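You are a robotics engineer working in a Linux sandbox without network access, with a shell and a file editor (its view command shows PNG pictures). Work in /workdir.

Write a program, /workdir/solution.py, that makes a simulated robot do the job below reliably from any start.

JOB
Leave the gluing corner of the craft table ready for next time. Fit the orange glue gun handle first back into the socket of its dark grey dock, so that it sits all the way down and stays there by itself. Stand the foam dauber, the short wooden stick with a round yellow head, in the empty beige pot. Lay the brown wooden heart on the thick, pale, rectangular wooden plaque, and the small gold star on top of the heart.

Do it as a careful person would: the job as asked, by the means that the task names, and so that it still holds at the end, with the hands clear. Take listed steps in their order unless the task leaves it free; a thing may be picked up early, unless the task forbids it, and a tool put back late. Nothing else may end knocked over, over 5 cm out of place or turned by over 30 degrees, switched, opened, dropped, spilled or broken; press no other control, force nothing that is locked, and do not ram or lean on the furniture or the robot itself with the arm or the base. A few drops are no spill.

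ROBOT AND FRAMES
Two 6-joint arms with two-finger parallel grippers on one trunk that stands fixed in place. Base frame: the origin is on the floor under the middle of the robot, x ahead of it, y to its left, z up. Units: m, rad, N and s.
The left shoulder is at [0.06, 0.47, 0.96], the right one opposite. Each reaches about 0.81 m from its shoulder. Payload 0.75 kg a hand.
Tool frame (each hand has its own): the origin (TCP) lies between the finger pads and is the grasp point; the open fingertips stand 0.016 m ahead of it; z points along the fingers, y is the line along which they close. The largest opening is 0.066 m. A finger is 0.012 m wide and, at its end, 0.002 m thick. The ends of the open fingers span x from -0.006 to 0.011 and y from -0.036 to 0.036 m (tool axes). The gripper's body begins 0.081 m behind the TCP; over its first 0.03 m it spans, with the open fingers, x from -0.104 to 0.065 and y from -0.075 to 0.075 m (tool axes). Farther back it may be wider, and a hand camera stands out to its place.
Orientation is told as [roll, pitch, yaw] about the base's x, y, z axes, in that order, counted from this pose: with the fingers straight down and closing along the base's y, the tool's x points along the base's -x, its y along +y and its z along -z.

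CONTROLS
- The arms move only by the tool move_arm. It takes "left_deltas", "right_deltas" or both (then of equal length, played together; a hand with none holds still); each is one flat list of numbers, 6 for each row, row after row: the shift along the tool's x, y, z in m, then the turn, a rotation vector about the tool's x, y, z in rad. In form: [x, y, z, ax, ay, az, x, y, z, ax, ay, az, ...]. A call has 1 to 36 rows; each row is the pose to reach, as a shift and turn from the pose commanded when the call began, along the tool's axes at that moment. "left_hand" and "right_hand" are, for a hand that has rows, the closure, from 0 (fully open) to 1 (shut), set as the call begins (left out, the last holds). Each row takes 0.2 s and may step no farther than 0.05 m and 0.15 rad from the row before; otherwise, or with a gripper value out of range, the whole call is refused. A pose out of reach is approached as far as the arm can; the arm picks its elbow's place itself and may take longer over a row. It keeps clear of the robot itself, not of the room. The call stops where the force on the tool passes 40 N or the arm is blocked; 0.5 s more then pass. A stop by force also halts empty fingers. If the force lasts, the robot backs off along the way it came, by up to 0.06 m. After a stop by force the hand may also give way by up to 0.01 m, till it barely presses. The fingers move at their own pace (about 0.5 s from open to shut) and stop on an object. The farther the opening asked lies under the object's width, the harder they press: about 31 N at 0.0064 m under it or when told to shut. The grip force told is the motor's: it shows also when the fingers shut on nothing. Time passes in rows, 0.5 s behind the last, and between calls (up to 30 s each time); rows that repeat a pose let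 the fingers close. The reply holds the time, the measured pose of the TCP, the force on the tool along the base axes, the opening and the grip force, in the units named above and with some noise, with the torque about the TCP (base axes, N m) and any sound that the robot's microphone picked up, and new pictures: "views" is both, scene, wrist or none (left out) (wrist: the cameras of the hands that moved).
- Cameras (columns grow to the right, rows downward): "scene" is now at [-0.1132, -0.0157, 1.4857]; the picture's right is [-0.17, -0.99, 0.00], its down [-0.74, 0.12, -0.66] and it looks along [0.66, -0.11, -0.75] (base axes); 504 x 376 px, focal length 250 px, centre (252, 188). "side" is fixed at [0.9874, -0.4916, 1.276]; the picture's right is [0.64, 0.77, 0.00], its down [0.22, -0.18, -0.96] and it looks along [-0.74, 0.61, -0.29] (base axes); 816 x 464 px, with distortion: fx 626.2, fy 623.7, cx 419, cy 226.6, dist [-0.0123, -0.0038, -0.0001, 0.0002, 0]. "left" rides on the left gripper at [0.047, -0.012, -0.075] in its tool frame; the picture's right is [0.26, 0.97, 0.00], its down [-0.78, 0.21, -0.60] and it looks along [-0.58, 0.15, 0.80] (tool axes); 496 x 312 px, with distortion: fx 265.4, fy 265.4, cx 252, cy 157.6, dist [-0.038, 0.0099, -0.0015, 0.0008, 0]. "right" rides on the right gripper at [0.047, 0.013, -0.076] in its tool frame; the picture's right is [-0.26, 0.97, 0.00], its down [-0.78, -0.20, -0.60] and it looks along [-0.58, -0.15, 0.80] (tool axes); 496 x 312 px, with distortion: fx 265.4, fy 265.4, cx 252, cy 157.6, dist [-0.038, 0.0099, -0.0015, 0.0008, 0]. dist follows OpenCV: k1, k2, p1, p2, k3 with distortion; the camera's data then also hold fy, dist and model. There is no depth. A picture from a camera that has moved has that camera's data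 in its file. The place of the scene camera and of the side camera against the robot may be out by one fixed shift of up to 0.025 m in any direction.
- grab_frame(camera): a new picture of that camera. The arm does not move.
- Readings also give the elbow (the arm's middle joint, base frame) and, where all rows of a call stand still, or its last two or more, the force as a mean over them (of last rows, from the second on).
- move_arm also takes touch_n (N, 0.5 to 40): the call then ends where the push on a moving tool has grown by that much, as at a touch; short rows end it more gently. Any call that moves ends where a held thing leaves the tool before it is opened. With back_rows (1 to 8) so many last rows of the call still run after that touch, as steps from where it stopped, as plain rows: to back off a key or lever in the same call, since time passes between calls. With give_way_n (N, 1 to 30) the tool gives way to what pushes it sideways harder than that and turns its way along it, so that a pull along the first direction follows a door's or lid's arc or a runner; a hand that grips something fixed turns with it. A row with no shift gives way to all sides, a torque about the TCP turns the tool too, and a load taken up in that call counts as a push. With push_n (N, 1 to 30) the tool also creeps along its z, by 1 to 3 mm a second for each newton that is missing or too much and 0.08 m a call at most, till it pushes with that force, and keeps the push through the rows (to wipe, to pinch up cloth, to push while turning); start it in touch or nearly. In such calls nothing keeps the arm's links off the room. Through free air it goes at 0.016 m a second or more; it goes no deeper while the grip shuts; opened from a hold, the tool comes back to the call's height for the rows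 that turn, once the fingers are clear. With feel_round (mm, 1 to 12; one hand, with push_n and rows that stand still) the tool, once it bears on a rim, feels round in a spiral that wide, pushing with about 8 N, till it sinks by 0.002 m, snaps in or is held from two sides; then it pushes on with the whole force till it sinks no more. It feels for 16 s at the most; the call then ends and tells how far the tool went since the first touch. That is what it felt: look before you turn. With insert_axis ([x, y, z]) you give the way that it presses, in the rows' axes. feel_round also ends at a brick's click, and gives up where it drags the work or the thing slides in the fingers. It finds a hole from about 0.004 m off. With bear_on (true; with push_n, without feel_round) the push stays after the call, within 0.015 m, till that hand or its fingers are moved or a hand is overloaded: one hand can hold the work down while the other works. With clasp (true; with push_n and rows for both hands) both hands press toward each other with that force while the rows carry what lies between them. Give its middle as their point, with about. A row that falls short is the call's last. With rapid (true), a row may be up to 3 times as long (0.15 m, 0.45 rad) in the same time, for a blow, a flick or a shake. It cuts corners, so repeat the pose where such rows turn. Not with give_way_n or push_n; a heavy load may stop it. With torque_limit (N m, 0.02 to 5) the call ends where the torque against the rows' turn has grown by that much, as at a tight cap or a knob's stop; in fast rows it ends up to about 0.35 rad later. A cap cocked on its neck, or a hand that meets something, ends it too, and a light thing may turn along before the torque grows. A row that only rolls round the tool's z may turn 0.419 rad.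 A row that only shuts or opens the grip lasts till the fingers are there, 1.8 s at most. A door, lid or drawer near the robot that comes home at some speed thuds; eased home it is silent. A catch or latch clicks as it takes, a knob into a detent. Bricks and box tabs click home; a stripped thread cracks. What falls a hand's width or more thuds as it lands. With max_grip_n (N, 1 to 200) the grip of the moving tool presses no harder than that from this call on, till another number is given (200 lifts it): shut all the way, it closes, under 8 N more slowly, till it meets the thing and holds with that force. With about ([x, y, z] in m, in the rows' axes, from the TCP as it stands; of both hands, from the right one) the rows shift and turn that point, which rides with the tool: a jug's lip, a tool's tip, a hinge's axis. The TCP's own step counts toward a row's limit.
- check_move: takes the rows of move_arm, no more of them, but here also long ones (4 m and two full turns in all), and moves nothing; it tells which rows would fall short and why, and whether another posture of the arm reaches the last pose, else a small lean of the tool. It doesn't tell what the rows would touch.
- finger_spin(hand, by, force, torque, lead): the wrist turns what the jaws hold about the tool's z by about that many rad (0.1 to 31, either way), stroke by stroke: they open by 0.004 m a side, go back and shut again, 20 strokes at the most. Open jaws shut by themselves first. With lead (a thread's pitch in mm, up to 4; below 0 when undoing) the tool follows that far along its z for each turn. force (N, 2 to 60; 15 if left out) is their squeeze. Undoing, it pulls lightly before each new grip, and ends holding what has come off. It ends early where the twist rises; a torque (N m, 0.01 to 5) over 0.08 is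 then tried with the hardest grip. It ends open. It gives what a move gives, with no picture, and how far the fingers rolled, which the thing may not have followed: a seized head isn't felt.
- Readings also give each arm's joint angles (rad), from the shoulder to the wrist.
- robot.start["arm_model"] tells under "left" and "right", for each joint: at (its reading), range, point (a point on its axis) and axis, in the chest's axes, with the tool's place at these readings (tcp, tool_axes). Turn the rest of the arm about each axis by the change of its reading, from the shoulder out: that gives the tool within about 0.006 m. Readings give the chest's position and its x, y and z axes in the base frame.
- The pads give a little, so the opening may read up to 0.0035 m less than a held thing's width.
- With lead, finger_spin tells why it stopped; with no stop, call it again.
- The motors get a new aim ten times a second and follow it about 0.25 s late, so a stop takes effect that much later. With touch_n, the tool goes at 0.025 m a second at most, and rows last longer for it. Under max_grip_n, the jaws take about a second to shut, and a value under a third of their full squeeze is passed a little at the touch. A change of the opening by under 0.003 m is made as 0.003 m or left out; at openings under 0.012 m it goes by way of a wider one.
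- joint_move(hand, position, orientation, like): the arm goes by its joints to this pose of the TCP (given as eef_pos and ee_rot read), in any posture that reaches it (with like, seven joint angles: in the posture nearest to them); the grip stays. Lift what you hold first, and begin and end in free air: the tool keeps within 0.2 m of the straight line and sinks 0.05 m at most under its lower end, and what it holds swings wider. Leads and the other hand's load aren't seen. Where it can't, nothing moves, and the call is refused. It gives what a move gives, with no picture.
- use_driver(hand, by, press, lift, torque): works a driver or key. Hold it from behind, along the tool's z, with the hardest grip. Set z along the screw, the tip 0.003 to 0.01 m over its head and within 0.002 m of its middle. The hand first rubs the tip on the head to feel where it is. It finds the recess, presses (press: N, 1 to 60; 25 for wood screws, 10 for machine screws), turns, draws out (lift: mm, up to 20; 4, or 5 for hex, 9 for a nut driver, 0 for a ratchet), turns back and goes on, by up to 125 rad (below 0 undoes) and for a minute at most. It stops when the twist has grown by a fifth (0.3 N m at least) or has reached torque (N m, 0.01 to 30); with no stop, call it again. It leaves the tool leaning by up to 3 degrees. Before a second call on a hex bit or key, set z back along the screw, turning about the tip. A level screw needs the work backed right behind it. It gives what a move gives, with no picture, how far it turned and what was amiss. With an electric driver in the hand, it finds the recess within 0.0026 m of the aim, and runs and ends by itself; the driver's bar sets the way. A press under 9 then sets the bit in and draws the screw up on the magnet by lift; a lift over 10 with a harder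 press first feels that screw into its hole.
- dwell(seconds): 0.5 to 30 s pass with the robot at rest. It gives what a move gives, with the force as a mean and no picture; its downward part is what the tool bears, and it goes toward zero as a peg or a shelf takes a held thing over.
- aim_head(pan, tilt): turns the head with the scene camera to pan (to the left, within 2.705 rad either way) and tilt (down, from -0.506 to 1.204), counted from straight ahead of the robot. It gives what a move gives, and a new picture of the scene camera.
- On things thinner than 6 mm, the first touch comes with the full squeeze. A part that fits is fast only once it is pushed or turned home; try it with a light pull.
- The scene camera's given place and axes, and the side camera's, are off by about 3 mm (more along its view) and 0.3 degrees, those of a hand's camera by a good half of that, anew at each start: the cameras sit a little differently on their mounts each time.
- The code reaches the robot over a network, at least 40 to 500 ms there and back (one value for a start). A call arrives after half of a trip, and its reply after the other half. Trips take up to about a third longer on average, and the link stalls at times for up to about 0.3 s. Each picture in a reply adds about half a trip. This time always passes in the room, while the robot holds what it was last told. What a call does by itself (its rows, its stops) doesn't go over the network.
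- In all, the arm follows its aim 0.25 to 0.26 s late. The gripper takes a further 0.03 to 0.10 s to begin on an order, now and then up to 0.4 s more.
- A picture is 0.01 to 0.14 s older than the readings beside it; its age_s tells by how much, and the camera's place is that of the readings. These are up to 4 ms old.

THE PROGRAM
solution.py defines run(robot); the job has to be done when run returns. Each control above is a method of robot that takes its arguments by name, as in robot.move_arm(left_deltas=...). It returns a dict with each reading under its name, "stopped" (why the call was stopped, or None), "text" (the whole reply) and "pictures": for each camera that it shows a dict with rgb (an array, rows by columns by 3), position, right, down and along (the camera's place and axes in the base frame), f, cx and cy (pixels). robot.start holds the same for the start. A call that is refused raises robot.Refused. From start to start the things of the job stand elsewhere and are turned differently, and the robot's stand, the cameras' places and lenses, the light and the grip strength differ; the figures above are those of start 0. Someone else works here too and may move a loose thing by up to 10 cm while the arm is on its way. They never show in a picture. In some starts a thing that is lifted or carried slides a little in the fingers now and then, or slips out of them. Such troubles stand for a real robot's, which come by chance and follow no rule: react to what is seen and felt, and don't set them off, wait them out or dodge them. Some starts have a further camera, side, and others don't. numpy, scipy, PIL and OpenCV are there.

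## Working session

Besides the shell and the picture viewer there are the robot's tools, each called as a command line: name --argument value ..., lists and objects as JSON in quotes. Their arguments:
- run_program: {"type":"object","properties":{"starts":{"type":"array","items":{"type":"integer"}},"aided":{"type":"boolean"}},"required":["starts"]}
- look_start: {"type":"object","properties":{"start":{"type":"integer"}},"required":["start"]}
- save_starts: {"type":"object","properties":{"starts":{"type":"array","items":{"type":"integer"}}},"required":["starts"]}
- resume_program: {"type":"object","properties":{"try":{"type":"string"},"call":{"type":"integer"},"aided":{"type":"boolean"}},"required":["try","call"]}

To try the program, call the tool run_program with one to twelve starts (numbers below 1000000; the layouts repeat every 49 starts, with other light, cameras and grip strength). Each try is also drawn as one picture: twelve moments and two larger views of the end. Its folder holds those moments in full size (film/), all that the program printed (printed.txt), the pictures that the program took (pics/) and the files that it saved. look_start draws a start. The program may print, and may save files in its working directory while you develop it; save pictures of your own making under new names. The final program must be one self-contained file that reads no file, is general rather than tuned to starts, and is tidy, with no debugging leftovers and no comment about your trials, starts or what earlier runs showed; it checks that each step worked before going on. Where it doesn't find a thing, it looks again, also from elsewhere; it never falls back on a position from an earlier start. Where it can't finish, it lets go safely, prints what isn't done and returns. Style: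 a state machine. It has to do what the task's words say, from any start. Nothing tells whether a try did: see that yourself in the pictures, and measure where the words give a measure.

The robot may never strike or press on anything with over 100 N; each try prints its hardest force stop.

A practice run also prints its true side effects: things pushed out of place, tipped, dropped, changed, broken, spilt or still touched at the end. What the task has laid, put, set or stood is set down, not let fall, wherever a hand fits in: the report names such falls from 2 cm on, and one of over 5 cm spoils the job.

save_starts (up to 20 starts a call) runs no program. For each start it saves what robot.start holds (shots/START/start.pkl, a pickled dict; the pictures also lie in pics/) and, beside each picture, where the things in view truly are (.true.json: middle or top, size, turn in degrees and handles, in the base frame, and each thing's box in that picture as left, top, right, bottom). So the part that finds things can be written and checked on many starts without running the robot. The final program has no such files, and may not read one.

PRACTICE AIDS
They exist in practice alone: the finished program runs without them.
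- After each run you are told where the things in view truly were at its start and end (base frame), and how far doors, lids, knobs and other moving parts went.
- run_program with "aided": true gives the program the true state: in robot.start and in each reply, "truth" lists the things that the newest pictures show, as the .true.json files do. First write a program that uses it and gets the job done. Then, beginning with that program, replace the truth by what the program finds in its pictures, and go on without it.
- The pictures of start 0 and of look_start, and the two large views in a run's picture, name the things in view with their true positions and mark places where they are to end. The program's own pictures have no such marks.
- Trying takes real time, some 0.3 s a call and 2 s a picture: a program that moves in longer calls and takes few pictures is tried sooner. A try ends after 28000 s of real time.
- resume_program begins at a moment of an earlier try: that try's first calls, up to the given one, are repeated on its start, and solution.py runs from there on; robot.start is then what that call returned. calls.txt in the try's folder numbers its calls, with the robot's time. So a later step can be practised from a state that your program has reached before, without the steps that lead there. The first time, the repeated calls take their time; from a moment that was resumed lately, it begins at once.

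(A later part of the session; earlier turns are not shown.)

View /workdir/runs/036_start191/film.png

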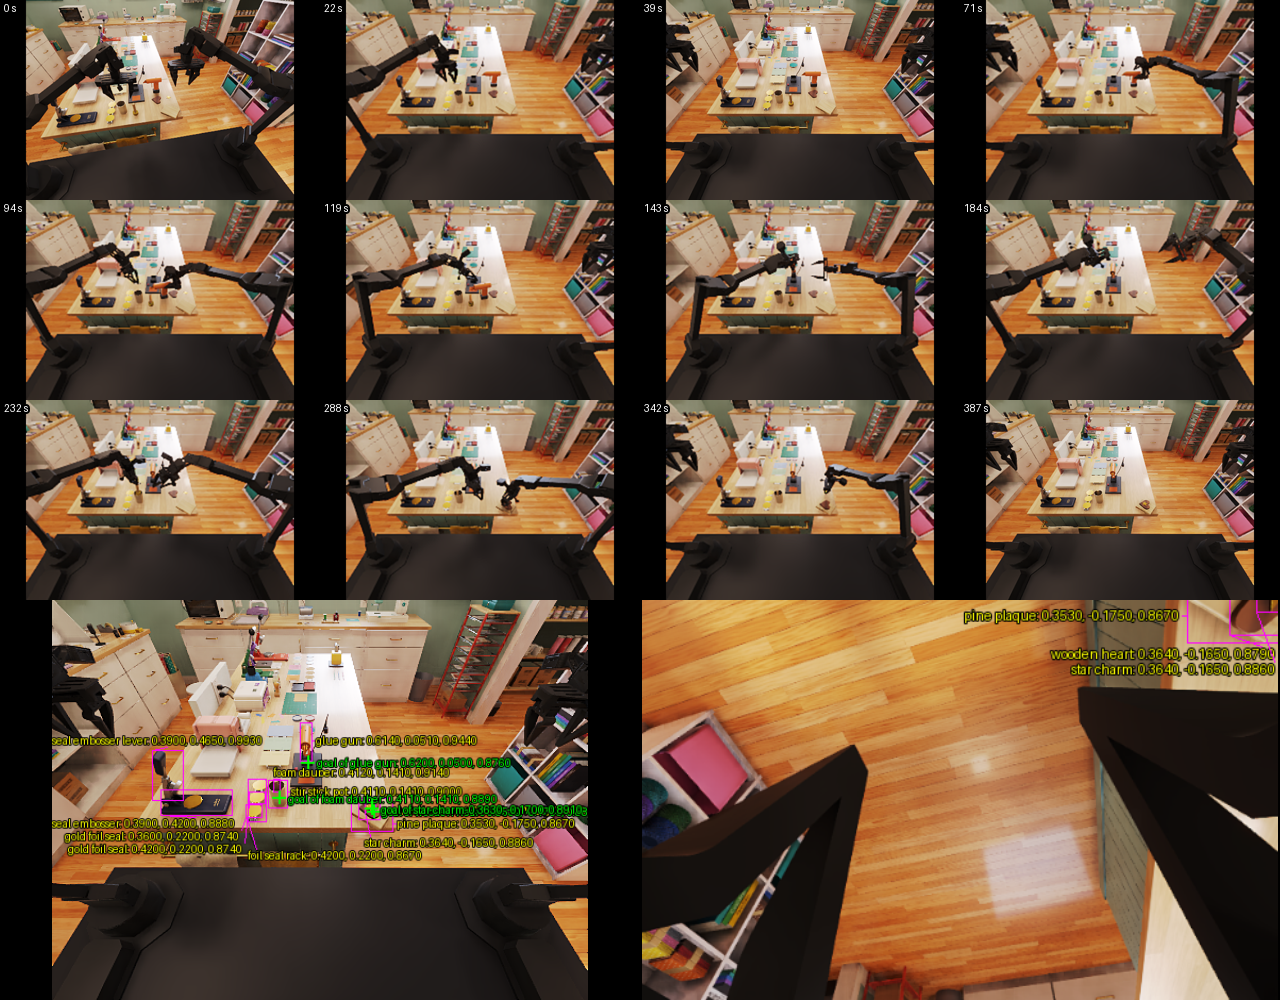

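View /workdir/runs/036_start192/film.png

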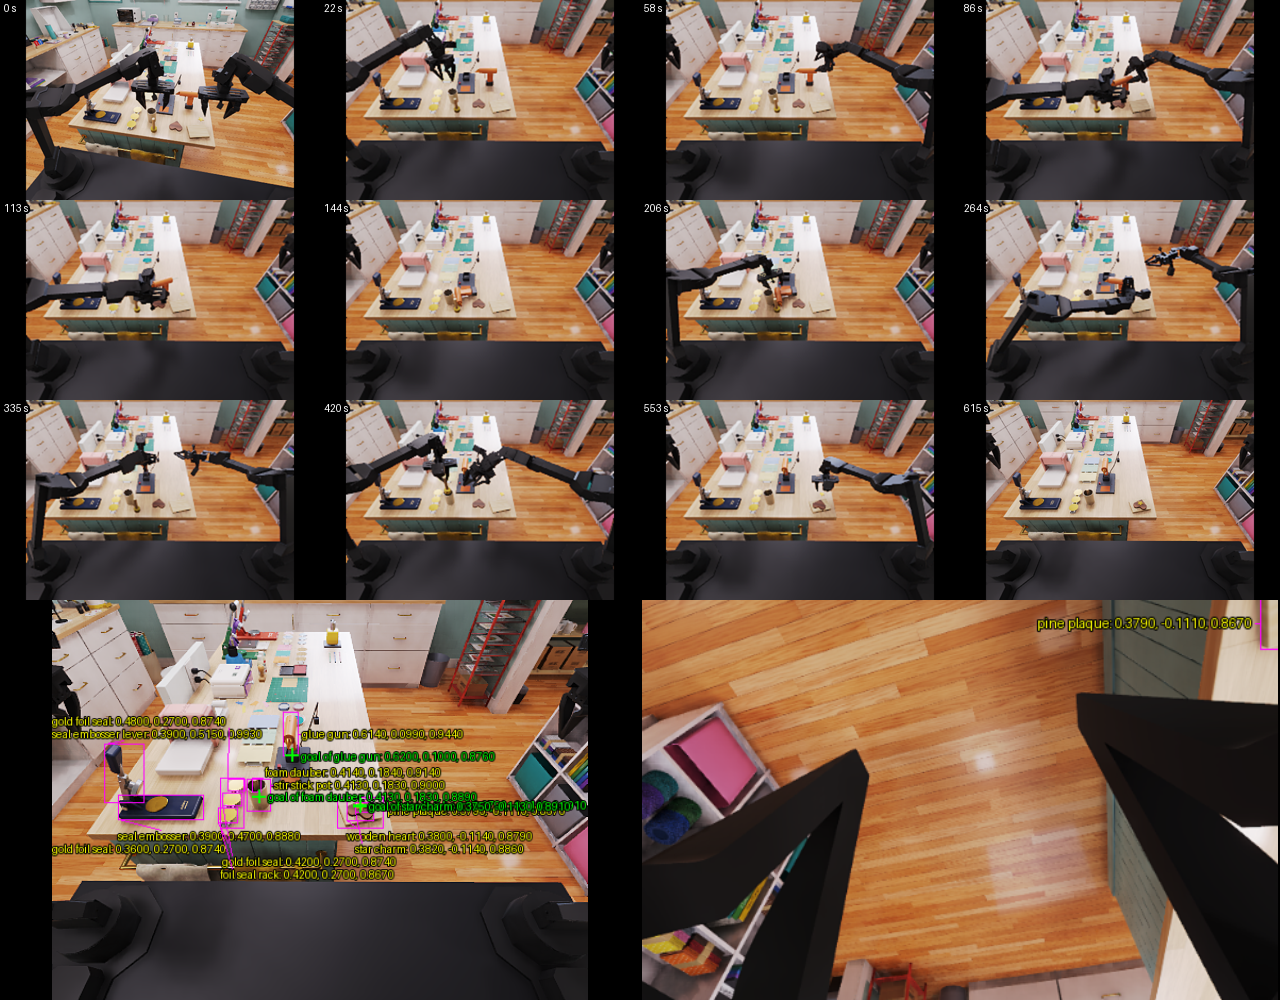

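```bash
cd /workdir; ls dev; cat dev/wrap.py; cat dev/mont.py; ls runs/036_start191 runs/036_start191/pics | head -100; head -20 runs/036_start191/calls.txt | cut -c1-200
```

```text
adopt.py
base_exp.py
build.sh
col.py
col2.py
crop.py
diag.py
diag2.py
draw.py
dry.py
e30.py
e31.py
e32.py
ed.py
err0.py
err1.py
exp1.py
exp2.py
fake.py
falls.pkl
falls.py
fing.py
fing2.py
fit0.py
flatscore.py
fm.pkl
fr.py
fr0.py
fr1.py
fr2.py
fr3.py
fr4.py
g.pkl
gt.py
hand0.py
hold.py
hr.py
hr2.py
ih.py
kin.py
lag5.py
lag6.py
lag7.py
lg.sh
lib.py
lw.sh
lying.py
mont.py
moved.py
mv.py
picks.py
plan0.py
plan1.py
plan2.py
plan3.py
plan4.py
plan5.py
plan6.py
plan7.py
pq_an.py
pq_an2.py
pq_an3.py
pq_an4.py
pq_feat.py
pq_keep.py
pq_make.py
pq_score.py
pq_score2.py
pq_search.py
pq_show.py
regress.py
rehold.py
rel.py
rep.py
rp33.py
rt.py
sag.py
sceneT.pkl
st1.py
st2.py
summ.py
t1.py
top.py
tr.py
up1.py
up2.py
vis0.py
vis1.py
vis2.py
watchdog.py
why.py
wrap.py
x_drop.py
x_drop2.py
x_flat.py
x_gun.py
x_heart.py
x_res.py

# ======================= development wrapper (not part of the final program) =======================
import faulthandler, pickle, time, sys, builtins, traceback
faulthandler.dump_traceback_later(3400, exit=True)
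np.set_printoptions(precision=1, suppress=True, linewidth=220)
_LOG = open('log.txt', 'w', buffering=1); _EV = []; _N = [0]; _T0 = time.time(); _JOB = []
def _log(*a): builtins.print(*a, file=_LOG)
def print(*a): _log('PRINT', *a); builtins.print(*a)
_call = Driver.call
def _c(self, control, **k):
    _N[0] += 1
    if _N[0] > 1500 or time.time() - _T0 > 3000: raise SystemExit('too many calls')
    r = _call(self, control, **k); _EV.append(('call', _N[0], control, k, {a: b for a, b in r.items() if a != 'pictures'}))
    if r.get('pictures'): _EV.append(('pic', _N[0], r['pictures']))
    if r.get('stopped'): _log('  STOPPED', r['stopped'])
    return r
Driver.call = _c
_follow = Driver.follow
def _f(self, side, path, pace, **o):
    q0 = self.world.q[side].copy()
    try: _follow(self, side, path, pace, **o)
    finally:
        r = [e for e in _EV if e[0] == 'call'][-1][4]; q = self.world.q[side]; d = difference(tool_pose(side, q), tool_pose(side, path[-1]))
        _EV.append(('follow', _N[0], side, q0, np.array(path), q.copy(), self.aim[side].copy(), self.lag[side].heading.copy()))
        _log('  %3d t%.0f %s to' % (_N[0], r['time'], side[0]), self.world.tool(side)[:3, 3] * 1000, 'err', d[:3] * 1000, '%.1fdeg' % (norm(d[3:]) / DEG), 'F', np.round(r[side + '_contact_force']).astype(int), 'w %.1f' % (r[side + '_grip_width'] * 1000))
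Driver.follow = _f
_sf = Driver.set_fingers
def _s(self, side, opening, force=200):
    try: _sf(self, side, opening, force)
    finally:
        r = [e for e in _EV if e[0] == 'call'][-1][4]; _log('  %3d fingers %s -> %.1f force %s' % (_N[0], side, r[side + '_grip_width'] * 1000, r[side + '_finger_force']), *(truth({'gun': 'glue gun', 'dauber': 'foam', 'heart': 'heart', 'star': 'star'}[_JOB[0].step.thing]) if _JOB[0].step else []))
Driver.set_fingers = _s
_see = World.see
def _w(self, view, wanted, fallen=()):
    def snap(): return {a: copy.deepcopy(b) for a, b in vars(self).items() if a != 'overview'}
    before = snap(); old = {n: self.thing(n) for n in self.known}; t = time.time(); seen = _see(self, view, wanted, fallen)
    _EV.append(('see', _N[0], view.camera, set(wanted), set(fallen), before, snap(), set(seen))); o = ''
    for n in SHAPES:
        if n not in self.known: continue
        e = self.evidence(view, n)
        if e.share > .1 or n in wanted:
            d = difference(self.thing(n), old[n]) if n in old else None
            o += ' |%s%s %d %d %d%s' % (n[:3].upper() if n in wanted else n[:3], '' if n in seen else '?', *(np.array(e) * 99), ' new %s' % (self.thing(n)[:3, 3] * 1000) if d is None else ' d%.1f,%.1f' % (norm(d[:3]) * 1000, norm(d[3:]) / DEG))
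    _log('  %3d SEE %s %.1fs%s' % (_N[0], view.camera, time.time() - t, o))
    return seen
World.see = _w
def _rel(w, name):
    T = {t['name']: t for e in [e for e in _EV if e[0] == 'call'][-40:] for t in e[4].get('truth', [])}
    now = {t['name']: t for t in [e for e in _EV if e[0] == 'call'][-1][4].get('truth', [])}
    if name != 'gun' or 'glue gun' not in now or 'glue dock' not in T: return []
    g, E = now['glue gun'], w.thing('gun'); true = np.array(g['centre']) - np.r_[T['glue dock']['top'][:2], .86]
    return ['ERR', (apply(E, (.0065, 0, .0685)) - w.thing('dock')[:3, 3] - true) * 1000, 'yaw %.0f' % ((math.atan2(E[1, 0], E[0, 0]) / DEG + 270 - g['yaw']) % 360 - 180), 'tilt', E[:2, 2] / DEG, g.get('tilt')]
_ch = World.check_hold
def _h(self, views, name):
    t = time.time(); a, T = self.borne_out(views, name), self.thing(name); r = _ch(self, views, name); d = difference(self.thing(name), T)
    _log('  %3d HOLD %.2f -> %.2f d%.1f,%.1f %.1fs' % (_N[0], a, self.borne_out(views, name), norm(d[:3]) * 1000, norm(d[3:]) / DEG, time.time() - t), *_rel(self, name))
    _EV.append(('hold', _N[0], {a: copy.deepcopy(b) for a, b in vars(self).items() if a != 'overview'})); return r
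World.check_hold = _h
def _snap(job):
    return pickle.dumps(({a: b for a, b in vars(job.world).items() if a != 'overview'}, (job.driver.aim, {s: vars(l) for s, l in job.driver.lag.items()}),
            {a: (tuple(b) if a in ('leg', 'next_leg', 'shove') and b else STEPS.index(b) if a == 'step' and b else b) for a, b in vars(job).items() if a not in ('world', 'driver', 'views')}))
def _events(name):
    import glob
    return pickle.load(open(glob.glob('/workdir/runs/%s*/ev.pkl' % name)[0], 'rb'))
def _restore(robot, name, n):
    ev = _events(name); job = Job(type('R', (), {'start': ev[0][2]})); job.driver.robot = robot; state = None
    st = [e for e in ev if e[0] == 'state' and e[1] == n]
    if st:
        w, d, j = pickle.loads(st[0][3]); state = State[st[0][2]]; vars(job.world).update(w); job.driver.aim = d[0]; [vars(job.driver.lag[s]).update(d[1][s]) for s in SIDES]; vars(job).update(j)
        job.leg = job.leg and Leg(*job.leg); job.next_leg = job.next_leg and Leg(*job.next_leg); job.shove = job.shove and Push(*job.shove); job.step = None if job.step is None else STEPS[job.step]
    else:
        vars(job.world).update([e for e in ev if e[0] == 'see' and e[1] <= n][-1][6]); job.world.read(robot.start)
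        for e in ev:
            if e[0] == 'follow' and e[1] <= n: job.driver.aim[e[2]], job.driver.lag[e[2]].heading = e[6], e[7]; job.driver.lag[e[2]].learn(e[5] - e[6], e[4][-1] - e[3], e[5] - e[3])
    v = [View('scene', e[2]['scene']) for e in ev if e[0] == 'pic' and 'scene' in e[2] and e[1] <= n]
    if v: job.world.overview = v[0]; job.world.prepare(v[0])
    _EV.append(ev[0]); _EV.extend(e for e in ev if e[0] == 'pic' and 'scene' in e[2] and e[1] <= n); _N[0] = n
    return job, state
def truth(word):
    r = [e for e in _EV if e[0] == 'call'][-1][4]
    return [(t['centre'], t['yaw'], t.get('tilt')) for t in r.get('truth', []) if word in t['name'] and 'centre' in t and 'yaw' in t and 'dock' not in t['name']][:1]
for _st in State:
    def _mk(fn, nm):
        def g(self):
            _log('%s (%.0fs) %s' % (nm, time.time() - _T0, self.step.thing if self.step else ''))
            _EV.append(('state', _N[0], nm, _snap(self)))
            try: r = fn(self)
            except (LookupError, ValueError): _log(traceback.format_exc()); builtins.print('BUG', traceback.format_exc()[-300:]); raise
            if nm == 'PLAN' and r is State.REACH:
                T = self.world.thing(self.step.thing) @ self.leg.grasp
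                _log('  leg', self.step.thing, self.leg.side, 'DRAG' * self.leg.dragged, 'relay to %s z-axis %s' % (self.leg.stop[:3, 3] * 1000, self.leg.stop[:3, 2]) if self.leg.relay else '', 'tilt %.0f' % (math.acos(-T[2, 2]) / DEG), 'at', self.leg.grasp[:3, 3] * 1000, 'roll %.0f' % (math.asin(T[2, 1]) / DEG), 'q', joint_angles(self.leg.side, T).round(2).tolist())
            if r is State.HAND_OVER: _log('  hand over at', self.world.thing('gun')[:3, 2:].T * 1000, 'grasp', self.next_leg.grasp[:3, 1:].T * 1000, 'relay', self.next_leg.relay)
            if nm == 'PLAN' and r is State.PUSH: _log('  push', self.shove.side, (self.world.thing(self.step.thing) @ self.shove.start)[:3, 2:].T * 1000, self.shove.stroke * 1000)
            return r
        g.__name__ = nm
        return g
    setattr(Job, _st.name.lower(), _mk(getattr(Job, _st.name.lower()), _st.name))
def run(robot):
    state = None
    if RESUME: job, state = _restore(robot, *RESUME)
    else: job = Job(robot); _EV.append(('start', 0, robot.start))
    _JOB.append(job)
    try:
        if ONLY: ONLY(job)
        else: job.run(*[state] * bool(state))
    except BaseException:
        _log(traceback.format_exc()); raise
    finally:
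        for n in job.world.base:
            T = job.world.thing(n); _log('END', n, T[:3, 3] * 1000, 'yaw %.0f tilt %.1f' % (math.atan2(T[1, 0], T[0, 0]) / DEG, math.acos(min(T[2, 2], 1)) / DEG))
        pickle.dump(_EV, open('ev.pkl', 'wb')); builtins.print('calls', _N[0], 'real %.0fs' % (time.time() - _T0))
ONLY = RESUME = None
import sys,cv2,numpy as np,glob
d=glob.glob('/workdir/runs/%s*'%sys.argv[1])[0]; ims=[]
for n in sys.argv[2:]:
    f=glob.glob(d+'/pics/%03d_*.png'%int(n))[0]; im=cv2.resize(cv2.imread(f),(496,312)); cv2.putText(im,f.split('/')[-1][:-4],(4,16),0,.55,(0,255,0),2); ims.append(im)
while len(ims)%3: ims.append(0*ims[0])
cv2.imwrite('/tmp/m.png',np.vstack([np.hstack(ims[i:i+3]) for i in range(0,len(ims),3)]))
runs/036_start191:
calls.txt
film
film.png
pics
printed.txt
solution.py

runs/036_start191/pics:
000_left.json
000_left.png
000_right.json
000_right.png
000_scene.json
000_scene.png
000_side.json
000_side.png
004_scene.json
004_scene.png
005_scene.json
005_scene.png
008_left.json
008_left.png
012_right.json
012_right.png
015_scene.json
015_scene.png
017_right.json
017_right.png
020_right.json
020_right.png
023_right.json
023_right.png
025_right.json
025_right.png
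028_right.json
028_right.png
037_left.json
037_left.png
039_right.json
039_right.png
041_left.json
041_left.png
043_right.json
043_right.png
045_left.json
045_left.png
046_right.json
046_right.png
055_left.json
055_left.png
056_right.json
056_right.png
060_left.json
060_left.png
063_left.json
063_left.png
065_left.json
065_left.png
076_right.json
076_right.png
077_left.json
077_left.png
081_right.json
081_right.png
082_left.json
082_left.png
084_right.json
084_right.png
085_left.json
085_left.png
095_right.json
095_right.png
096_left.json
096_left.png
101_left.json
101_left.png
105_left.json
105_left.png
107_left.json
107_left.png
116_right.json
116_right.png
117_left.json
117_left.png
119_right.json
119_right.png
120_left.json
120_left.png
122_right.json
122_right.png
123_left.json
123_left.png
133_right.json
133_right.png
134_left.json
134_left.png
137_right.json
137_right.png
139_right.json
1 3.9 s move_arm
2 7.2 s move_arm
3 8.4 s aim_head
4 9.3 s move_arm
5 21.9 s move_arm
6 22.7 s move_arm
7 28.3 s move_arm
8 32.0 s move_arm
9 32.9 s move_arm
10 38.6 s move_arm
11 39.4 s move_arm
12 44.4 s move_arm
13 45.2 s move_arm
14 49.0 s move_arm
15 49.8 s move_arm
16 58.7 s move_arm
17 59.5 s move_arm
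18 62.4 s move_arm
19 63.3 s move_arm
20 65.5 s move_arm
```

```bash
cd /workdir; ls runs/036_start191/pics/*.png | sed 's/.*\///;s/.png//' | tr '\n' ' '; python dev/mont.py 036_start191 12 17 20 137 139 141 143 145 147 2>&1 | tail -1
```

```text
000_left 000_right 000_scene 000_side 004_scene 005_scene 008_left 012_right 015_scene 017_right 020_right 023_right 025_right 028_right 037_left 039_right 041_left 043_right 045_left 046_right 055_left 056_right 060_left 063_left 065_left 076_right 077_left 081_right 082_left 084_right 085_left 095_right 096_left 101_left 105_left 107_left 116_right 117_left 119_right 120_left 122_right 123_left 133_right 134_left 137_right 139_right 142_right 144_right 149_right 153_left 154_right 158_left 159_right 161_left 162_right 170_left 171_right 176_right 178_right 180_right 186_right 189_left 190_right 192_left 193_right 196_left 197_right 203_left 204_right 208_scene IndexError: list index out of range
```

```bash
cd /workdir; python dev/mont.py 036_start191 12 15 17 20 137 149 153 154 158 161 170 171
```

```text
(no output)
```

View /tmp/m.png

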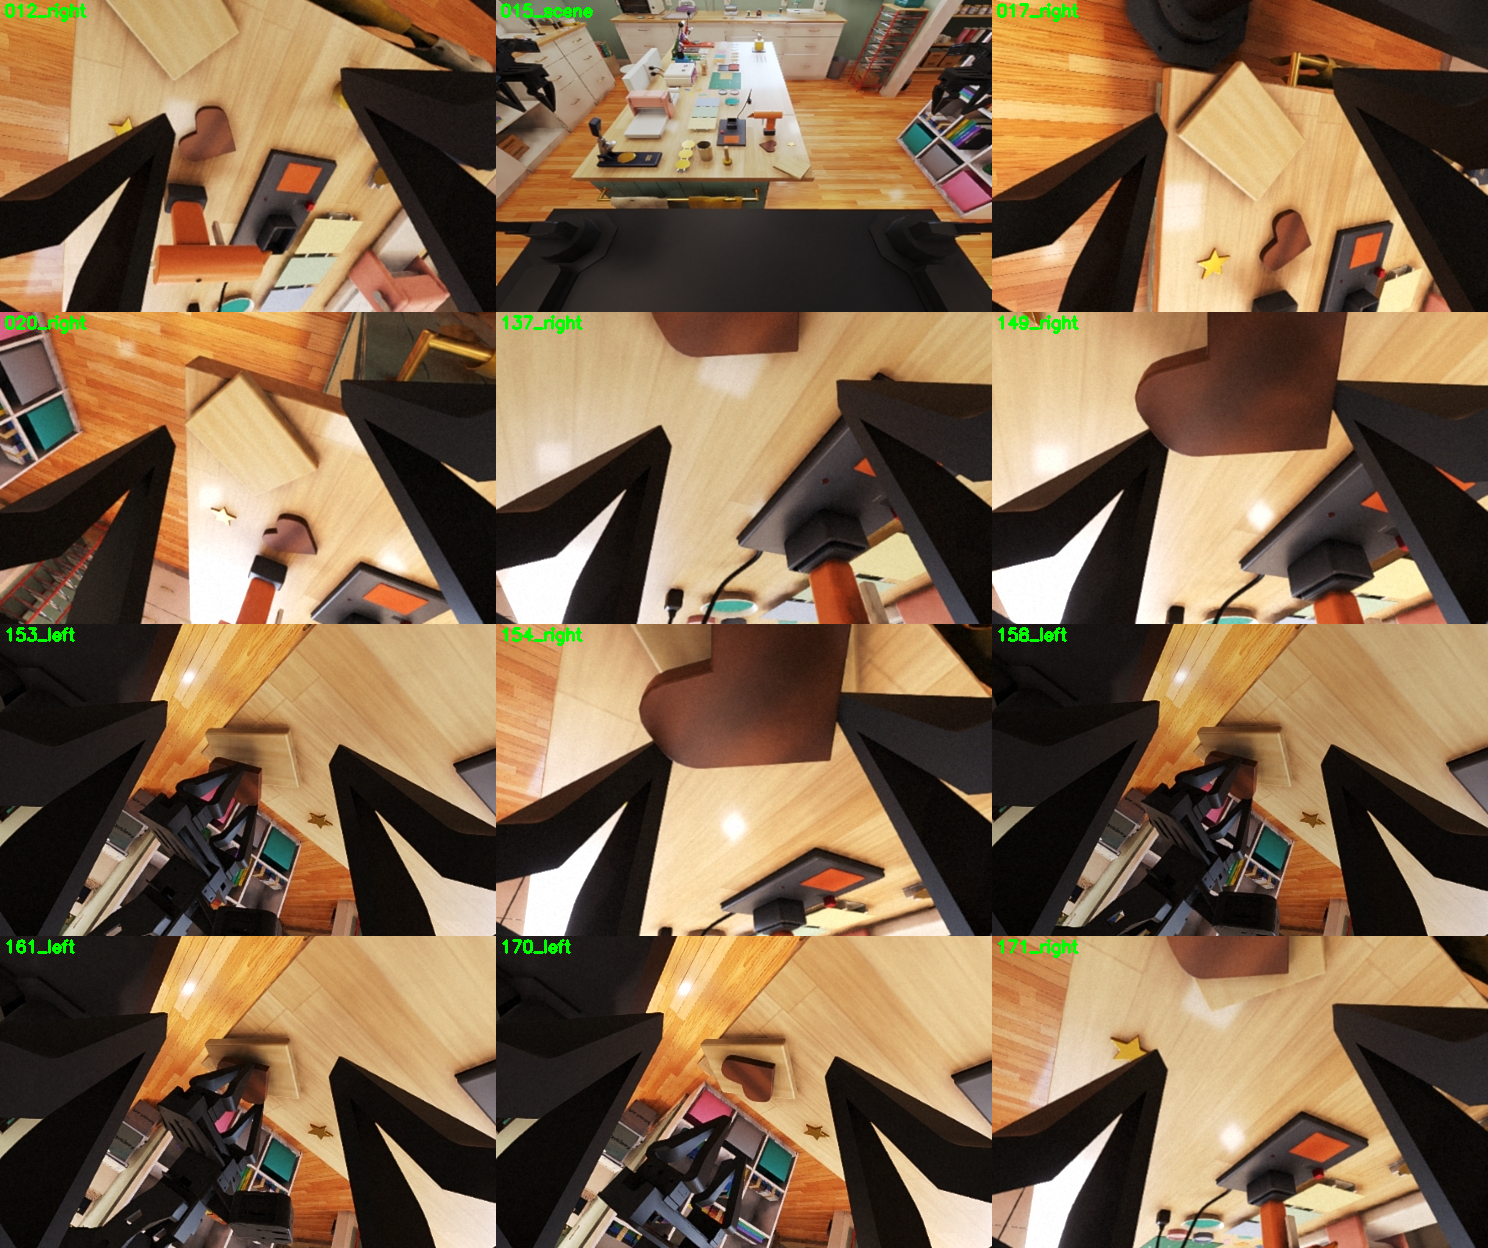

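```bash
cd /workdir; cat dev/rp33.py; cat runs/036_start191/pics/153_left.json | head -c 900; echo; cat src/p5_planning.py
```

```text
# replays the pictures of a try that kept no log
from rep import *
import json
def load(run,n):
    f=glob.glob('/workdir/runs/%s/pics/%03d_*.png'%(run,n))[0]; p=json.load(open(f[:-4]+'.json')); p['rgb']=cv2.imread(f)[...,::-1].copy()
    return View(f.split('_')[-1][:-4],p)
def step(w,v):
    for s in SIDES:
        q=joint_angles(s,v.given@inv(w.mount[s])) if s==v.camera else PARKED
        T=tool_pose(s,q)@inv(FINGERS_DOWN); r[s+'_eef_pos']=T[:3,3]; r[s+'_ee_rot']=Rotation.from_matrix(T[:3,:3]).as_euler('xyz'); r[s+'_grip_width']=.066
    w.read(r)
r={}
def pp(T): return '%s %.0f'%((T[:3,3]*1000).round(),math.atan2(T[1,0],T[0,0])/DEG)
if __name__=='__main__':
    ims=[]
    for st,ns in ((41,(5,8,12)),(42,(5,8,12,16))):
        w=World(events('034_start%d'%st)[0][2])
        for n in ns:
            v=load('033_start%d'%st,n); step(w,v); seen=w.see(v,set(SHAPES))
            if 'plaque' in w.known: print(st,n,'plaque' in seen,pp(w.thing('plaque')),np.round(w.evidence(v,'plaque'),2))
            if v.camera!='scene' or st==41: ims.append(draw(w,v,1.5,text='%d %d'%(st,n)))
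    montage(ims,2,'/tmp/v.png')
{"position": [0.2869, 0.0695, 1.0889], "right": [0.7771, 0.5129, -0.3647], "down": [0.5811, -0.3618, 0.729], "along": [0.242, -0.7784, -0.5792], "f": 265.4, "cx": 252.0, "cy": 157.6, "fy": 265.4, "dist": [-0.038, 0.0099, -0.0015, 0.0008, 0], "model": "radial", "age_s": 0.02}
# ---------------------------------------------------------------------------------- planning

STAND_OFF = 0.07
SAFE_HEIGHT = 0.11   # at which an empty hand passes over things that may have been moved unseen
RELAY_COST = 2.0     # of setting a thing down on the way, to take it anew
HANDOVER_COST = 4.0  # of passing it from hand to hand
HANDOVER_PLACES = list(itertools.product((0.42, 0.50), (-0.1, 0, 0.1), TABLE + np.array([0.14, 0.21])))
RUN_UP, PUSH = 0.02, 0.035

# A push: a hand, its tool's pose against the thing at the start, and its stroke.
Push = namedtuple('Push', 'side start stroke')


class Leg(namedtuple('Leg', 'side grasp stop dragged', defaults=[False])):
    """One move of a thing: a hand, its grasp, and the thing's pose at a stop on the table, if it is to make one."""

    @property
    def relay(self):
        return self.stop is not None


class Clutter:
    """What one arm, and the thing that it holds, must keep clear of."""

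    def __init__(self, world, side, without=(), other_at=None, loaded=True):
        self.side = side
        self.held = [(SHAPES[name].solids, world.in_hand(name)) for name in world.holder
                     if loaded and world.holder[name] == side]
        self.things = [(SHAPES[name].solids, T) for name, T in world.things(without).items()]
        self.points = np.vstack([apply(T, body.points) for body, T in self.things] + [-Z])
        other = world.arm(OTHER[side], with_load=True) if other_at is None else arm_parts(OTHER[side], other_at, OPEN)
        self.other_arm = cKDTree(np.vstack([apply(T, body.points) for body, T in other]))
        self.into_dock = inv(world.thing('dock')) if 'dock' in world.known else None

    def parts(self, q, opening):
        parts = arm_parts(self.side, q, opening)
        return parts + [(body, parts[2][1] @ in_hand) for body, in_hand in self.held]

    def height(self, q, opening):
        """How high the hand and its load are above the table."""
        return min(apply(T, body.corners)[:, 2].min() for body, T in self.parts(q, opening)[2:]) - TABLE

    def gap(self, q, opening, floor):
        """The least clearance at joint angles q; floor is the height from which it counts for fingers and load."""
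        parts = self.parts(q, opening)
        tips = np.vstack([apply(T, FINGER_TIP) for _, T in parts[3:5]])
        gaps = [body.gap((tips - T[:3, 3]) @ T[:3, :3]) for body, T in self.things]
        for (body, T), height in zip(parts, (0.03, 0.08, max(floor, 0.015), floor, floor, floor)):
            points = apply(T, body.points[::3])
            near = self.points[norm(self.points - points.mean(0), axis=1) < 0.22]
            gaps += [body.gap((near - T[:3, 3]) @ T[:3, :3]), apply(T, body.corners)[:, 2].min() - TABLE - height,
                     self.other_arm.query(points[::2], distance_upper_bound=0.1)[0].min() - 0.035]
            if self.into_dock is not None:
                gaps.append(FITTINGS.gap(apply(self.into_dock, points)))
        return min(gaps)

    def gap_at(self, tool, opening, floor=-1.0):
        return self.gap(joint_angles(self.side, tool), opening, floor)


def backed_off(tool, distance):
    """Tool poses moved back and up, in the plane between the fingers."""
    up = Z - tool[..., :3, 1] * tool[..., 2:3, 1]
    out = tool.copy()
    out[..., :3, 3] += distance * unit(up - tool[..., :3, 2])
    return out


def clears_table(tools, opening, slack=0.0):
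    """Whether the open hand is above the table at tool poses; the fingertips may brush it."""
    fingers = [apply(T, FINGER_BODY.corners[:8]) for T in finger_poses(IDENTITY, opening)]
    points = np.vstack([*fingers, HAND_BODY.corners[:24]])
    return (tools[..., 2, :3] @ points.T).min(-1) + tools[..., 2, 3] > TABLE - 0.002 - slack


def reach_cost(side, tool, rise, slack=0.0):
    """The strain of working at tool poses: there, lifted, and backed off."""
    return (strain(side, tool, slack) + 0.5 * strain(side, shift(rise * Z) @ tool, slack)
            + 0.15 * strain(side, backed_off(tool, STAND_OFF), slack + 0.05))


def swing_cost(side, start, end):
    """The cost of how far the wrist rolls, and the load tips, on the way between two tool poses."""
    a, b = joint_angles(side, start), joint_angles(side, end)
    tip = norm(upward((a + b) / 2) - unit(upward(a) + upward(b)), axis=-1)
    return np.where(tip < 0.8, (tip / 0.35) ** 2 + 0.1 * (a - b)[..., 5] ** 2, np.inf)


def goal_poses(step, support):
    """The poses in which the step's thing may end; the gun's nozzle belongs over the drip pad."""
    yaws = [0] if step.thing == 'gun' else range(0, 360, 10)
    return np.array([support @ shift(step.seat) @ turn(yaw * DEG * Z) for yaw in yaws])


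def lowest_first(costs, count):
    """The indices of the lowest finite costs."""
    order = np.argsort(costs, axis=None)[:count]
    return [np.unravel_index(k, costs.shape) for k in order if np.isfinite(costs.flat[k])]


class Ends:
    """Poses in which a leg may end, and the least that it costs to go on from each.

    The full cost of going on takes long to work out; that is done by check, when it is first asked for.
    """

    def __init__(self, poses, onward=0.0, check=None):
        self.poses, self.onward, self.check = poses, onward + np.zeros(len(poses)), check
        self.unchecked = np.full(len(poses), check is not None)

    def cost(self, k):
        if self.unchecked[k]:
            self.onward[k], self.unchecked[k] = self.check(k), False
        return self.onward[k]


class CarryPlanner:
    """Chooses hand and grasp for a step, with stops on the table for a new grasp where one carry can't do it."""

    def __init__(self, world, step, shunned=()):
        """Shunned lists hands and grasps that have failed."""
        self.world, self.step, self.name = world, step, step.thing
        self.shape, self.grasps, self.now = SHAPES[step.thing], GRASPS[step.thing], world.thing(step.thing)
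        self.support, self.rise = world.thing(step.support), step.rim + HOVER
        self.others = {name: (SHAPES[name].solids, T) for name, T in world.things({self.name}).items()}
        ground = {name for name, (body, T) in self.others.items()
                  if name == step.support or body.gap(apply(inv(T) @ self.now, self.shape.solids.points)) < 0.003}
        self.ground_points = np.vstack([apply(T, body.points) for body, T in map(self.others.get, ground)])
        self.clutter = {side: Clutter(world, side, ground | {self.name}, PARKED, loaded=False) for side in SIDES}
        self.goals = Ends(goal_poses(step, self.support))
        self.costs = {side: np.where(self.grasps.costs < LOOSE, self.grasps.costs, np.inf) for side in SIDES}
        for side, grasp in shunned:
            self.costs[side] += 2.0 * (norm(self.grasps.poses[:, :3, :3] - grasp[:3, :3], axis=(1, 2)) < 0.5)

    def crowding(self, clutter, thing, tool, opening, least=0.005):
        """The cost of having little room round the hand at a thing's place; infinite if it would touch."""
        gap, own = 1.0, apply(thing, self.shape.solids.points)
        rests_on = self.ground_points[self.ground_points[:, 2] > own[:, 2].min() + 0.004]
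        entry = entry_pose(self.name, thing, tool)
        for pose in (tool, *(backed_off(entry, distance) for distance in (0.004, 0.015, 0.035, STAND_OFF))):
            parts = [(FINGER_BODY, T) for T in finger_poses(pose, opening)] + [(HAND_BODY, pose)]
            gap = min(gap, clutter.gap_at(pose, opening),
                      *(body.gap(apply(inv(T), rests_on)) + 0.003 for body, T in parts))
            if gap < least or pose is not tool and min(body.gap(apply(inv(T), own)) for body, T in parts) < 0.001:
                return np.inf
        return (max(0.025 - gap, 0) / 0.011) ** 2

    def effort(self, side, tools, start=None, slack=0.0):
        """The cost of working at tool poses, coming from the start; infinite where the hand would be in the table."""
        costs = np.full(tools.shape[:-2], np.inf)
        clear = clears_table(tools, self.grasps.opening, slack / 20)
        costs[clear] = reach_cost(side, tools[clear], self.rise, slack)
        return costs if start is None else costs + swing_cost(side, start, tools)

    def best_end(self, side, grasp, ends, opening, start=None, least=0.005, slack=0.0):
        """The cost and the pose of the easiest of the ends for a thing that is held in this grasp."""
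        costs, best = self.effort(side, ends.poses @ grasp, start, slack), (np.inf, None)
        for k, in lowest_first(costs + ends.onward, 20):
            if costs[k] + ends.onward[k] < best[0] and costs[k] + ends.cost(k) < best[0]:
                room = self.crowding(self.clutter[side], ends.poses[k], ends.poses[k] @ grasp, opening, least)
                best = cheaper(best, (costs[k] + ends.cost(k) + room, ends.poses[k]))
        return best

    def estimates(self, side, costs, ends, start=None):
        """The costs of the grasps, each with that of the easiest among a sample of the ends."""
        usable, sample = np.isfinite(costs), np.flatnonzero(np.isfinite(ends.onward))
        sample, grasps = sample[::len(sample) // 400 + 1], self.grasps.poses[usable]
        efforts = self.effort(side, ends.poses[sample, None] @ grasps, None if start is None else start @ grasps)
        totals = costs.copy()
        totals[usable] += (efforts + ends.onward[sample, None]).min(0, initial=np.inf)
        return totals

    def leg_to(self, ends, end, side, grasp):
        return Leg(side, grasp, None if ends is self.goals else end)

    def first_leg(self, costs, ends):
        """The cost and the leg of the easiest carry from where the thing is to one of the ends."""
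        picks, best = self.now @ self.grasps.poses, (np.inf, None)
        for side in SIDES:
            pick, tried = costs[side] + self.effort(side, picks), 0
            estimates = self.estimates(side, pick, ends, self.now)
            for k, in lowest_first(estimates, 400):
                if estimates[k] >= best[0] or tried == 30:
                    break
                cost = pick[k] + self.crowding(self.clutter[side], self.now, picks[k], self.grasps.opening)
                if cost < best[0]:
                    onward, end = self.best_end(side, self.grasps.poses[k], ends, self.grasps.release, picks[k])
                    best = cheaper(best, (cost + onward, self.leg_to(ends, end, side, self.grasps.poses[k])))
                    tried += 1
        return best

    def room_at(self, stop):
        """The room that the thing has all round in this pose on the table."""
        points = apply(stop, self.shape.solids.points[::2])
        local = apply(inv(self.world.thing('dock')), points)
        room = min(0.008 - CORNER.gaps(local).max(), FITTINGS.gap(local))
        for body, T in self.others.values():
            if room > 0 and norm(T[:3, 3] - stop[:3, 3]) < 0.3:
                own = self.shape.solids.gap(apply(inv(stop) @ T, body.points))
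                room = min(room, own, body.gap(apply(inv(T), points)))
        return room

    def free_stops(self, rest):
        """Poses on the bare table in which the thing rests this way.

        One from which it could fall off costs more, and so does a cramped one for a thing that is laid on its side.
        """
        lies = rest[2, 2] < 0.9
        centred = shift(-apply(rest, self.shape.middle) * lies * (1, 1, 0)) @ rest
        poses = np.array([shift(spot) @ turn(yaw * DEG * Z) @ centred
                          for spot in self.world.bare_spots(self.name) for yaw in range(0, 360, 15)])
        rooms = np.array([self.room_at(pose) for pose in poses])
        to_edge = (TABLE_EDGES - apply(inv(self.world.thing('dock')), poses[:, :3, 3])[:, :2]).min(1)
        costs = ((np.maximum(self.shape.height + 0.015 - to_edge, 0) / 0.035) ** 2
                 + lies * (np.maximum(0.025 - rooms, 0) / 0.012) ** 2)
        return Ends(poses[rooms > 0.008], costs[rooms > 0.008])

    def later_legs(self, side, costs, ends, poses):
        """A hand's easiest legs to one of the ends, and a table of their costs for a thing taken at these poses."""
        tried = ((k, *self.best_end(side, self.grasps.poses[k], ends, self.grasps.release))
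                 for k, in lowest_first(self.estimates(side, costs, ends), 150))
        legs, rows = [], []
        for k, cost, end in itertools.islice((option for option in tried if option[1] < np.inf), 40):
            grasp = self.grasps.poses[k]
            legs.append(self.leg_to(ends, end, side, grasp))
            rows.append(costs[k] + cost + self.effort(side, poses @ grasp, end @ grasp))
        return legs, np.reshape(rows, (len(legs), len(poses)))

    def checked_stops(self, poses, legs, table):
        """Stops as ends, given a table of what each of the legs costs from each of them."""
        def check(s):
            stop, opening = poses[s], self.grasps.opening
            return min(table[k, s] + self.crowding(self.clutter[legs[k].side], stop, stop @ legs[k].grasp, opening)
                       for k, in lowest_first(table[:, s], 4))

        return Ends(poses, table.min(0, initial=np.inf), check)

    def stops_before(self, ends, rest):
        """The stops in which the thing rests this way, with the costs of a leg from each to one of the ends."""
        stops = self.free_stops(rest)
        usable = clears_table(shift(TABLE * Z) @ rest @ self.grasps.poses, self.grasps.opening)
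        legs, tables = zip(*(self.later_legs(side, np.where(usable, self.costs[side], np.inf), ends, stops.poses)
                             for side in SIDES))
        return self.checked_stops(stops.poses, sum(legs, []), np.vstack(tables) + stops.onward + RELAY_COST)

    def mid_air(self):
        """Poses clear above the things in which the thing can change hands; low and upright ones cost least."""
        turns = np.array([turn(yaw * DEG * Z) @ turn(tilt * DEG * Y) @ turn(spin * DEG * Z)
                          for yaw in range(0, 360, 30) for tilt in (25, 55, 85) for spin in range(0, 360, 30)])
        poses = np.concatenate([shift(place) @ turns @ shift(-self.shape.middle) for place in HANDOVER_PLACES])
        points = self.shape.solids.points[::8] @ poses[:, :3, :3].transpose(0, 2, 1) + poses[:, None, :3, 3]
        others = cKDTree(np.vstack([apply(T, body.points) for body, T in self.others.values()]))
        heights = points[..., 2].min(1) - TABLE
        free = (others.query(points, distance_upper_bound=0.05)[0].min(1) > 0.035) & (heights > 0.05)
        return Ends(poses[free], (HANDOVER_COST + 10 * heights + 1 - poses[:, 2, 2])[free])

    def takers(self, side, stops):
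        """The mid-air poses, the legs with which this hand can take over, and a table of their costs from each."""
        air = self.mid_air()
        legs, table = self.later_legs(side, self.costs[side], self.goals, air.poses)
        if not legs:
            legs, table = self.later_legs(side, self.costs[side], stops, air.poses)
        return air.poses, legs, table + air.onward

    def best_handover(self, side, grasp, start, takers):
        """The cost of passing on a thing held in this grasp, its pose for that, and the other hand's leg."""
        poses, legs, table = takers
        totals, best = table + self.effort(side, poses @ grasp, start), (np.inf, None, None)
        for k, in lowest_first(totals.min(1, initial=np.inf), 20):
            for s, in lowest_first(totals[k], 3):
                cost, tools = totals[k, s], {side: poses[s] @ grasp, legs[k].side: poses[s] @ legs[k].grasp}
                for hand in SIDES:
                    if cost < best[0]:
                        other_at = joint_angles(OTHER[hand], tools[OTHER[hand]])
                        clutter = Clutter(self.world, hand, {self.name}, other_at, loaded=False)
                        cost += self.crowding(clutter, poses[s], tools[hand], OPEN)
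                best = cheaper(best, (cost, poses[s], legs[k]))
        return best

    def leg_to_hand(self, stops):
        """The cost and the leg of the easiest pick after which the other hand can take over."""
        picks, best = self.now @ self.grasps.poses, (np.inf, None)
        for side in SIDES:
            pick, takers = self.costs[side] + self.effort(side, picks), self.takers(OTHER[side], stops)
            tried = ((k, pick[k] + self.crowding(self.clutter[side], self.now, picks[k], self.grasps.opening))
                     for k, in lowest_first(pick, 200))
            for k, cost in itertools.islice((option for option in tried if option[1] < best[0] - HANDOVER_COST), 30):
                cost += self.best_handover(side, self.grasps.poses[k], picks[k], takers)[0]
                best = cheaper(best, (cost, Leg(side, self.grasps.poses[k], None)))
        return best

    def drag(self):
        """A leg that draws the thing over the table to where it can be picked up firmly, or None."""
        least = min(self.room_at(self.now) - 0.002, 0.004)
        steps = [np.r_[way[:2], 0, 0, 0, yaw * DEG] for way in grid((-0.06, -0.06), (0.02, 0.06), 0.02)
                 for yaw in range(-45, 46, 15) if norm(way) > 0.01 or yaw]
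        steps = [step for step in steps
                 if all(self.room_at(nudge(self.now, step * part)) > least for part in (1, 0.5, 0.75, 0.25))]
        poses = np.reshape([nudge(self.now, step) for step in steps], (-1, 4, 4))
        legs = [Leg(side, grasp, None) for side in SIDES for grasp in self.grasps.poses]
        table = np.hstack([self.costs[side] + self.effort(side, poses[:, None] @ self.grasps.poses) for side in SIDES])
        ends = self.checked_stops(poses, legs, table.T + [norm(step * (30, 30, 0, 0, 0, 2)) for step in steps])
        leg = self.first_leg(dict.fromkeys(SIDES, self.grasps.costs % LOOSE), ends)[1]
        return leg and leg._replace(dragged=True)

    def plan(self):
        """The next leg, or None.

        The last stop is an upright one. Before that, a thing that lies may be laid down anew on the same side,
        and the gun may change hands or be dragged.
        """
        best = self.first_leg(self.costs, self.goals)
        if best[0] > 6:
            stops = self.stops_before(self.goals, IDENTITY)
            best = cheaper(best, self.first_leg(self.costs, stops))
            if best[0] > 20 and self.name == 'gun':
                best = cheaper(best, self.leg_to_hand(stops))
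            if best[0] > 25:
                rest = max(self.shape.rests, key=lambda pose: pose[2, :3] @ self.now[2, :3])
                best = cheaper(best, self.first_leg(self.costs, self.stops_before(stops, rest)))
        return best[1] or (self.drag() if self.name == 'gun' else None)

    def handover(self, side, grasp):
        """The pose in which the held thing can change hands, and the other hand's leg; or two Nones."""
        takers = self.takers(OTHER[side], self.stops_before(self.goals, IDENTITY))
        return self.best_handover(side, grasp, self.world.tool(side), takers)[1:]

    def end_of(self, leg, grasp):
        """The pose in which the held thing can end its leg, given the grasp that it now has; or None."""
        poses = self.goals.poses
        if leg.relay:
            poses = [nudge(leg.stop, np.r_[0, 0, 0, 0, 0, yaw * DEG]) for yaw in (0, -5, 5)]
            poses = np.array([pose for pose in poses if self.room_at(pose) > 0.004]).reshape(-1, 4, 4)
        start = self.world.tool(leg.side)
        return self.best_end(leg.side, grasp, Ends(poses), self.grasps.release, start, least=0.002, slack=0.08)[1]

    def best_stop(self, side, grasp, origin):
        """A place on the table for a held thing that can't go on in this grasp; failing that, where it came from."""
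        start = self.world.tool(side)
        for rest in self.shape.rests:
            stop = self.best_end(side, grasp, self.free_stops(rest), self.grasps.release, start, slack=0.04)[1]
            if stop is not None:
                return stop
        return origin

    def push_cost(self, way):
        """The cost of where a push this way leaves the thing: crowded, near the table's edge, or far from both arms."""
        others = cKDTree(np.vstack([apply(T, body.points)[:, :2] for body, T in self.others.values()]))
        rooms = []
        for distance in (0, PUSH / 2, PUSH):
            points = apply(self.now, self.shape.solids.points) + distance * way
            local = apply(inv(self.world.thing('dock')), points * (1, 1, 0) + TABLE * Z)
            to_edge = 0.01 - CORNER.gaps(local).max()
            rooms.append(min(others.query(points[:, :2])[0].min(), FITTINGS.gap(local), to_edge))
        if min(rooms[1:]) < min(rooms[0], 0.004) - 0.002:
            return np.inf
        before, after = (min(norm(points.mean(0) - back - shoulder) for shoulder in SHOULDER.values())
                         for back in (PUSH * way, 0))
        return 200 * (max(0.03 - rooms[2], 0) + max(after - 0.58, 0)) if after < max(before, 0.64) else np.inf

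    def push_start(self, tool, way):
        """The pose from which the shut fingers, coming this way toward the tool pose, are about to meet the thing."""
        for distance in np.arange(self.shape.height + self.shape.extent + 0.03, 0, -0.005):
            fingers = finger_poses(inv(self.now) @ shift(-distance * way) @ tool, 0.0)
            if min(FINGER_BODY.gap(apply(inv(T), self.shape.solids.points)) for T in fingers) < 0:
                to_trigger = min(FINGER_BODY.gap(apply(inv(T), TRIGGER)) for T in fingers)
                return None if self.name == 'gun' and to_trigger < 0.012 else shift(-(distance + RUN_UP) * way) @ tool
        return None

    def plan_push(self):
        """A push with the shut fingers that takes the thing off what it leans on, or into the open, or None."""
        points, best = apply(self.now, self.shape.solids.points), (np.inf, None)
        middle = np.r_[points[:, :2].mean(0), points[:, 2].min() + (0.001 if self.shape.is_flat else 0.008)]
        tools = np.array([flat_pinch(middle, heading * DEG, tilt * DEG, 0, 0.003)[0]
                          for heading in range(0, 360, 15) for tilt in range(0, 61, 12)])
        clutter = {side: Clutter(self.world, side, {self.name}, PARKED) for side in SIDES}
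        for way in circle(Z, 24):
            stroke, result = (RUN_UP + PUSH) * way, self.push_cost(way)
            for side in SIDES:
                costs = (result + reach_cost(side, shift(-0.04 * way) @ tools, HOVER) + strain(side, tools)
                         + 2 * (1 + tools[:, 2, 2]))
                for k, in lowest_first(costs, 6):
                    start = self.push_start(tools[k], way) if costs[k] < best[0] else None
                    if start is not None and np.isfinite(reach_cost(side, start, HOVER)):
                        cost = costs[k] + self.push_crowding(clutter[side], start, stroke)
                        best = cheaper(best, (cost, Push(side, inv(self.now) @ start, stroke)))
        return best[1]

    def push_crowding(self, clutter, start, stroke):
        """The cost of having little room round the shut fingers on their way down and along; infinite if they touch."""
        points = apply(self.now, self.shape.solids.points)
        way_down = [backed_off(start, distance) for distance in (STAND_OFF, 0.04, 0.02, 0)]
        gaps = [clutter.gap_at(pose, 0.0) for pose in (*way_down, shift(stroke) @ start)]
        own = min(FINGER_BODY.gap(apply(inv(T), points)) for pose in way_down for T in finger_poses(pose, 0.0))
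        return 100 * max(0.012 - min(gaps), 0) if min(gaps) > 0 and gaps[0] > 0.015 and own > 0.004 else np.inf


def joint_path(vias, step):
    """Joint angles along straight pieces between the vias, no more than step apart."""
    pieces = [np.linspace(a, b, int(norm((b - a) * [1, 1, 0.7, 0.4, 0.4, 0.3]) / step) + 2)[1:]
              for a, b in zip(vias, vias[1:])]
    return np.vstack(pieces)


def find_route(clutter, start, goal, opening):
    """A free way between two postures, as a list of vias: level, straight, over the top, or round about."""
    side, heights = clutter.side, np.array([clutter.height(q, opening) for q in (start, goal)])
    floor = min(0.03 if clutter.held else 0.16, *heights) - 0.025
    ends = [tool_pose(side, q) for q in (start, goal)]
    end_gaps = [clutter.gap(q, opening, floor) for q in (start, goal)]
    if end_gaps[1] < 0:
        return None

    def is_free(q):
        tip = tool_pose(side, q)[:3, 3]
        close = [gap - 0.003 for gap, T in zip(end_gaps, ends) if norm(T[:3, 3] - tip) < 0.04]
        return clutter.gap(q, opening, floor) >= min([np.clip(min(end_gaps) - 0.003, 0.012, 0.022), *close])

    rises = (heights.max() if clutter.held else SAFE_HEIGHT) - heights
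    level = [joint_angles(side, shift(rise * Z) @ T) for rise, T in zip(rises, ends) if rise > 0.01]
    ways = [level, []] if norm(ends[0][:2, 3] - ends[1][:2, 3]) > 0.05 else [[]]
    lift, draw = np.array([0, -1, 0, 0, 0.5, 0]), np.array([0, -1, 1, 0, 0, 0])
    for a, up in itertools.product((0.06, 0.12, 0.2, 0.3, 0.45, 0.6), (lift, (lift + draw) / 2, draw)):
        ways += [[(start + goal) / 2 + a * up], [start + a * up, goal + a * up]]
    chance = np.random.default_rng(0)
    for _ in range(40):
        ways.append([q + chance.uniform(0, 0.5) * lift + chance.normal(0, 0.15, 6) for q in (start, goal)])
    for way in ways:
        path = joint_path([start, *way, goal], 0.035)
        easy = all(np.isfinite(strain(side, tool_pose(side, q), 0.1)) for q in way)
        if easy and all(map(is_free, np.vstack([path[2::5], path]))):
            return [start, *way, goal]
    return None


def viewpoints(world, side, target, distance, elevation, avoid=()):
    """Tool poses that give this hand's camera a free view of the target, the best first.

    Views along the directions in avoid come late.
    """
    rolls = np.array([turn(roll * DEG * Z) @ turn(-5 * DEG * X) for roll in range(0, 360, 20)])
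    cameras, costs = [], []
    for scale, rise, heading in itertools.product((0.85, 1, 1.2, 1.45), range(20, 90, 10), range(0, 360, 15)):
        outward = turn(heading * DEG * Z) @ turn((90 + rise) * DEG * Y)
        cameras.append(shift(target) @ outward @ shift(-scale * distance * Z) @ rolls)
        again = sum(10 * max(outward[:3, 2] @ direction - 0.7, 0) for direction in avoid)
        costs.append((math.log(scale) / 0.25) ** 2 + ((rise - elevation) / 20) ** 2 + again)
    cameras = np.concatenate(cameras)
    tools = cameras @ inv(world.mount[side])
    travel = norm(joint_angles(side, tools) - world.joints(side), axis=1)
    costs = np.repeat(costs, len(rolls)) + strain(side, tools) + 0.4 * travel
    clutter = Clutter(world, side)
    screens = [(SHAPES[name].solids, T) for name, T in world.things().items()] + world.arm(OTHER[side])
    screens = [(body, inv(T)) for body, T in screens if body.gap(apply(inv(T), target[None])) > 0.02]
    aims = target + np.vstack([0.02 * circle(Z, 4), 0 * Z])
    floor = 0.06 if world.is_mapped() else 0.14
    for k, in lowest_first(costs, 3000):
        eye = cameras[k][:3, 3]
        hidden = np.any([body.hides(apply(T, eye), apply(T, aims)) for body, T in screens], axis=0)
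        if hidden.sum() <= 1 and clutter.gap_at(tools[k], OPEN, floor) > 0.035:
            yield tools[k]
```

save_starts --starts '[191]'

```text
shots/191: start.pkl, pics/000_scene.true.json, pics/000_right.true.json, pics/000_left.true.json, pics/000_side.true.json
```

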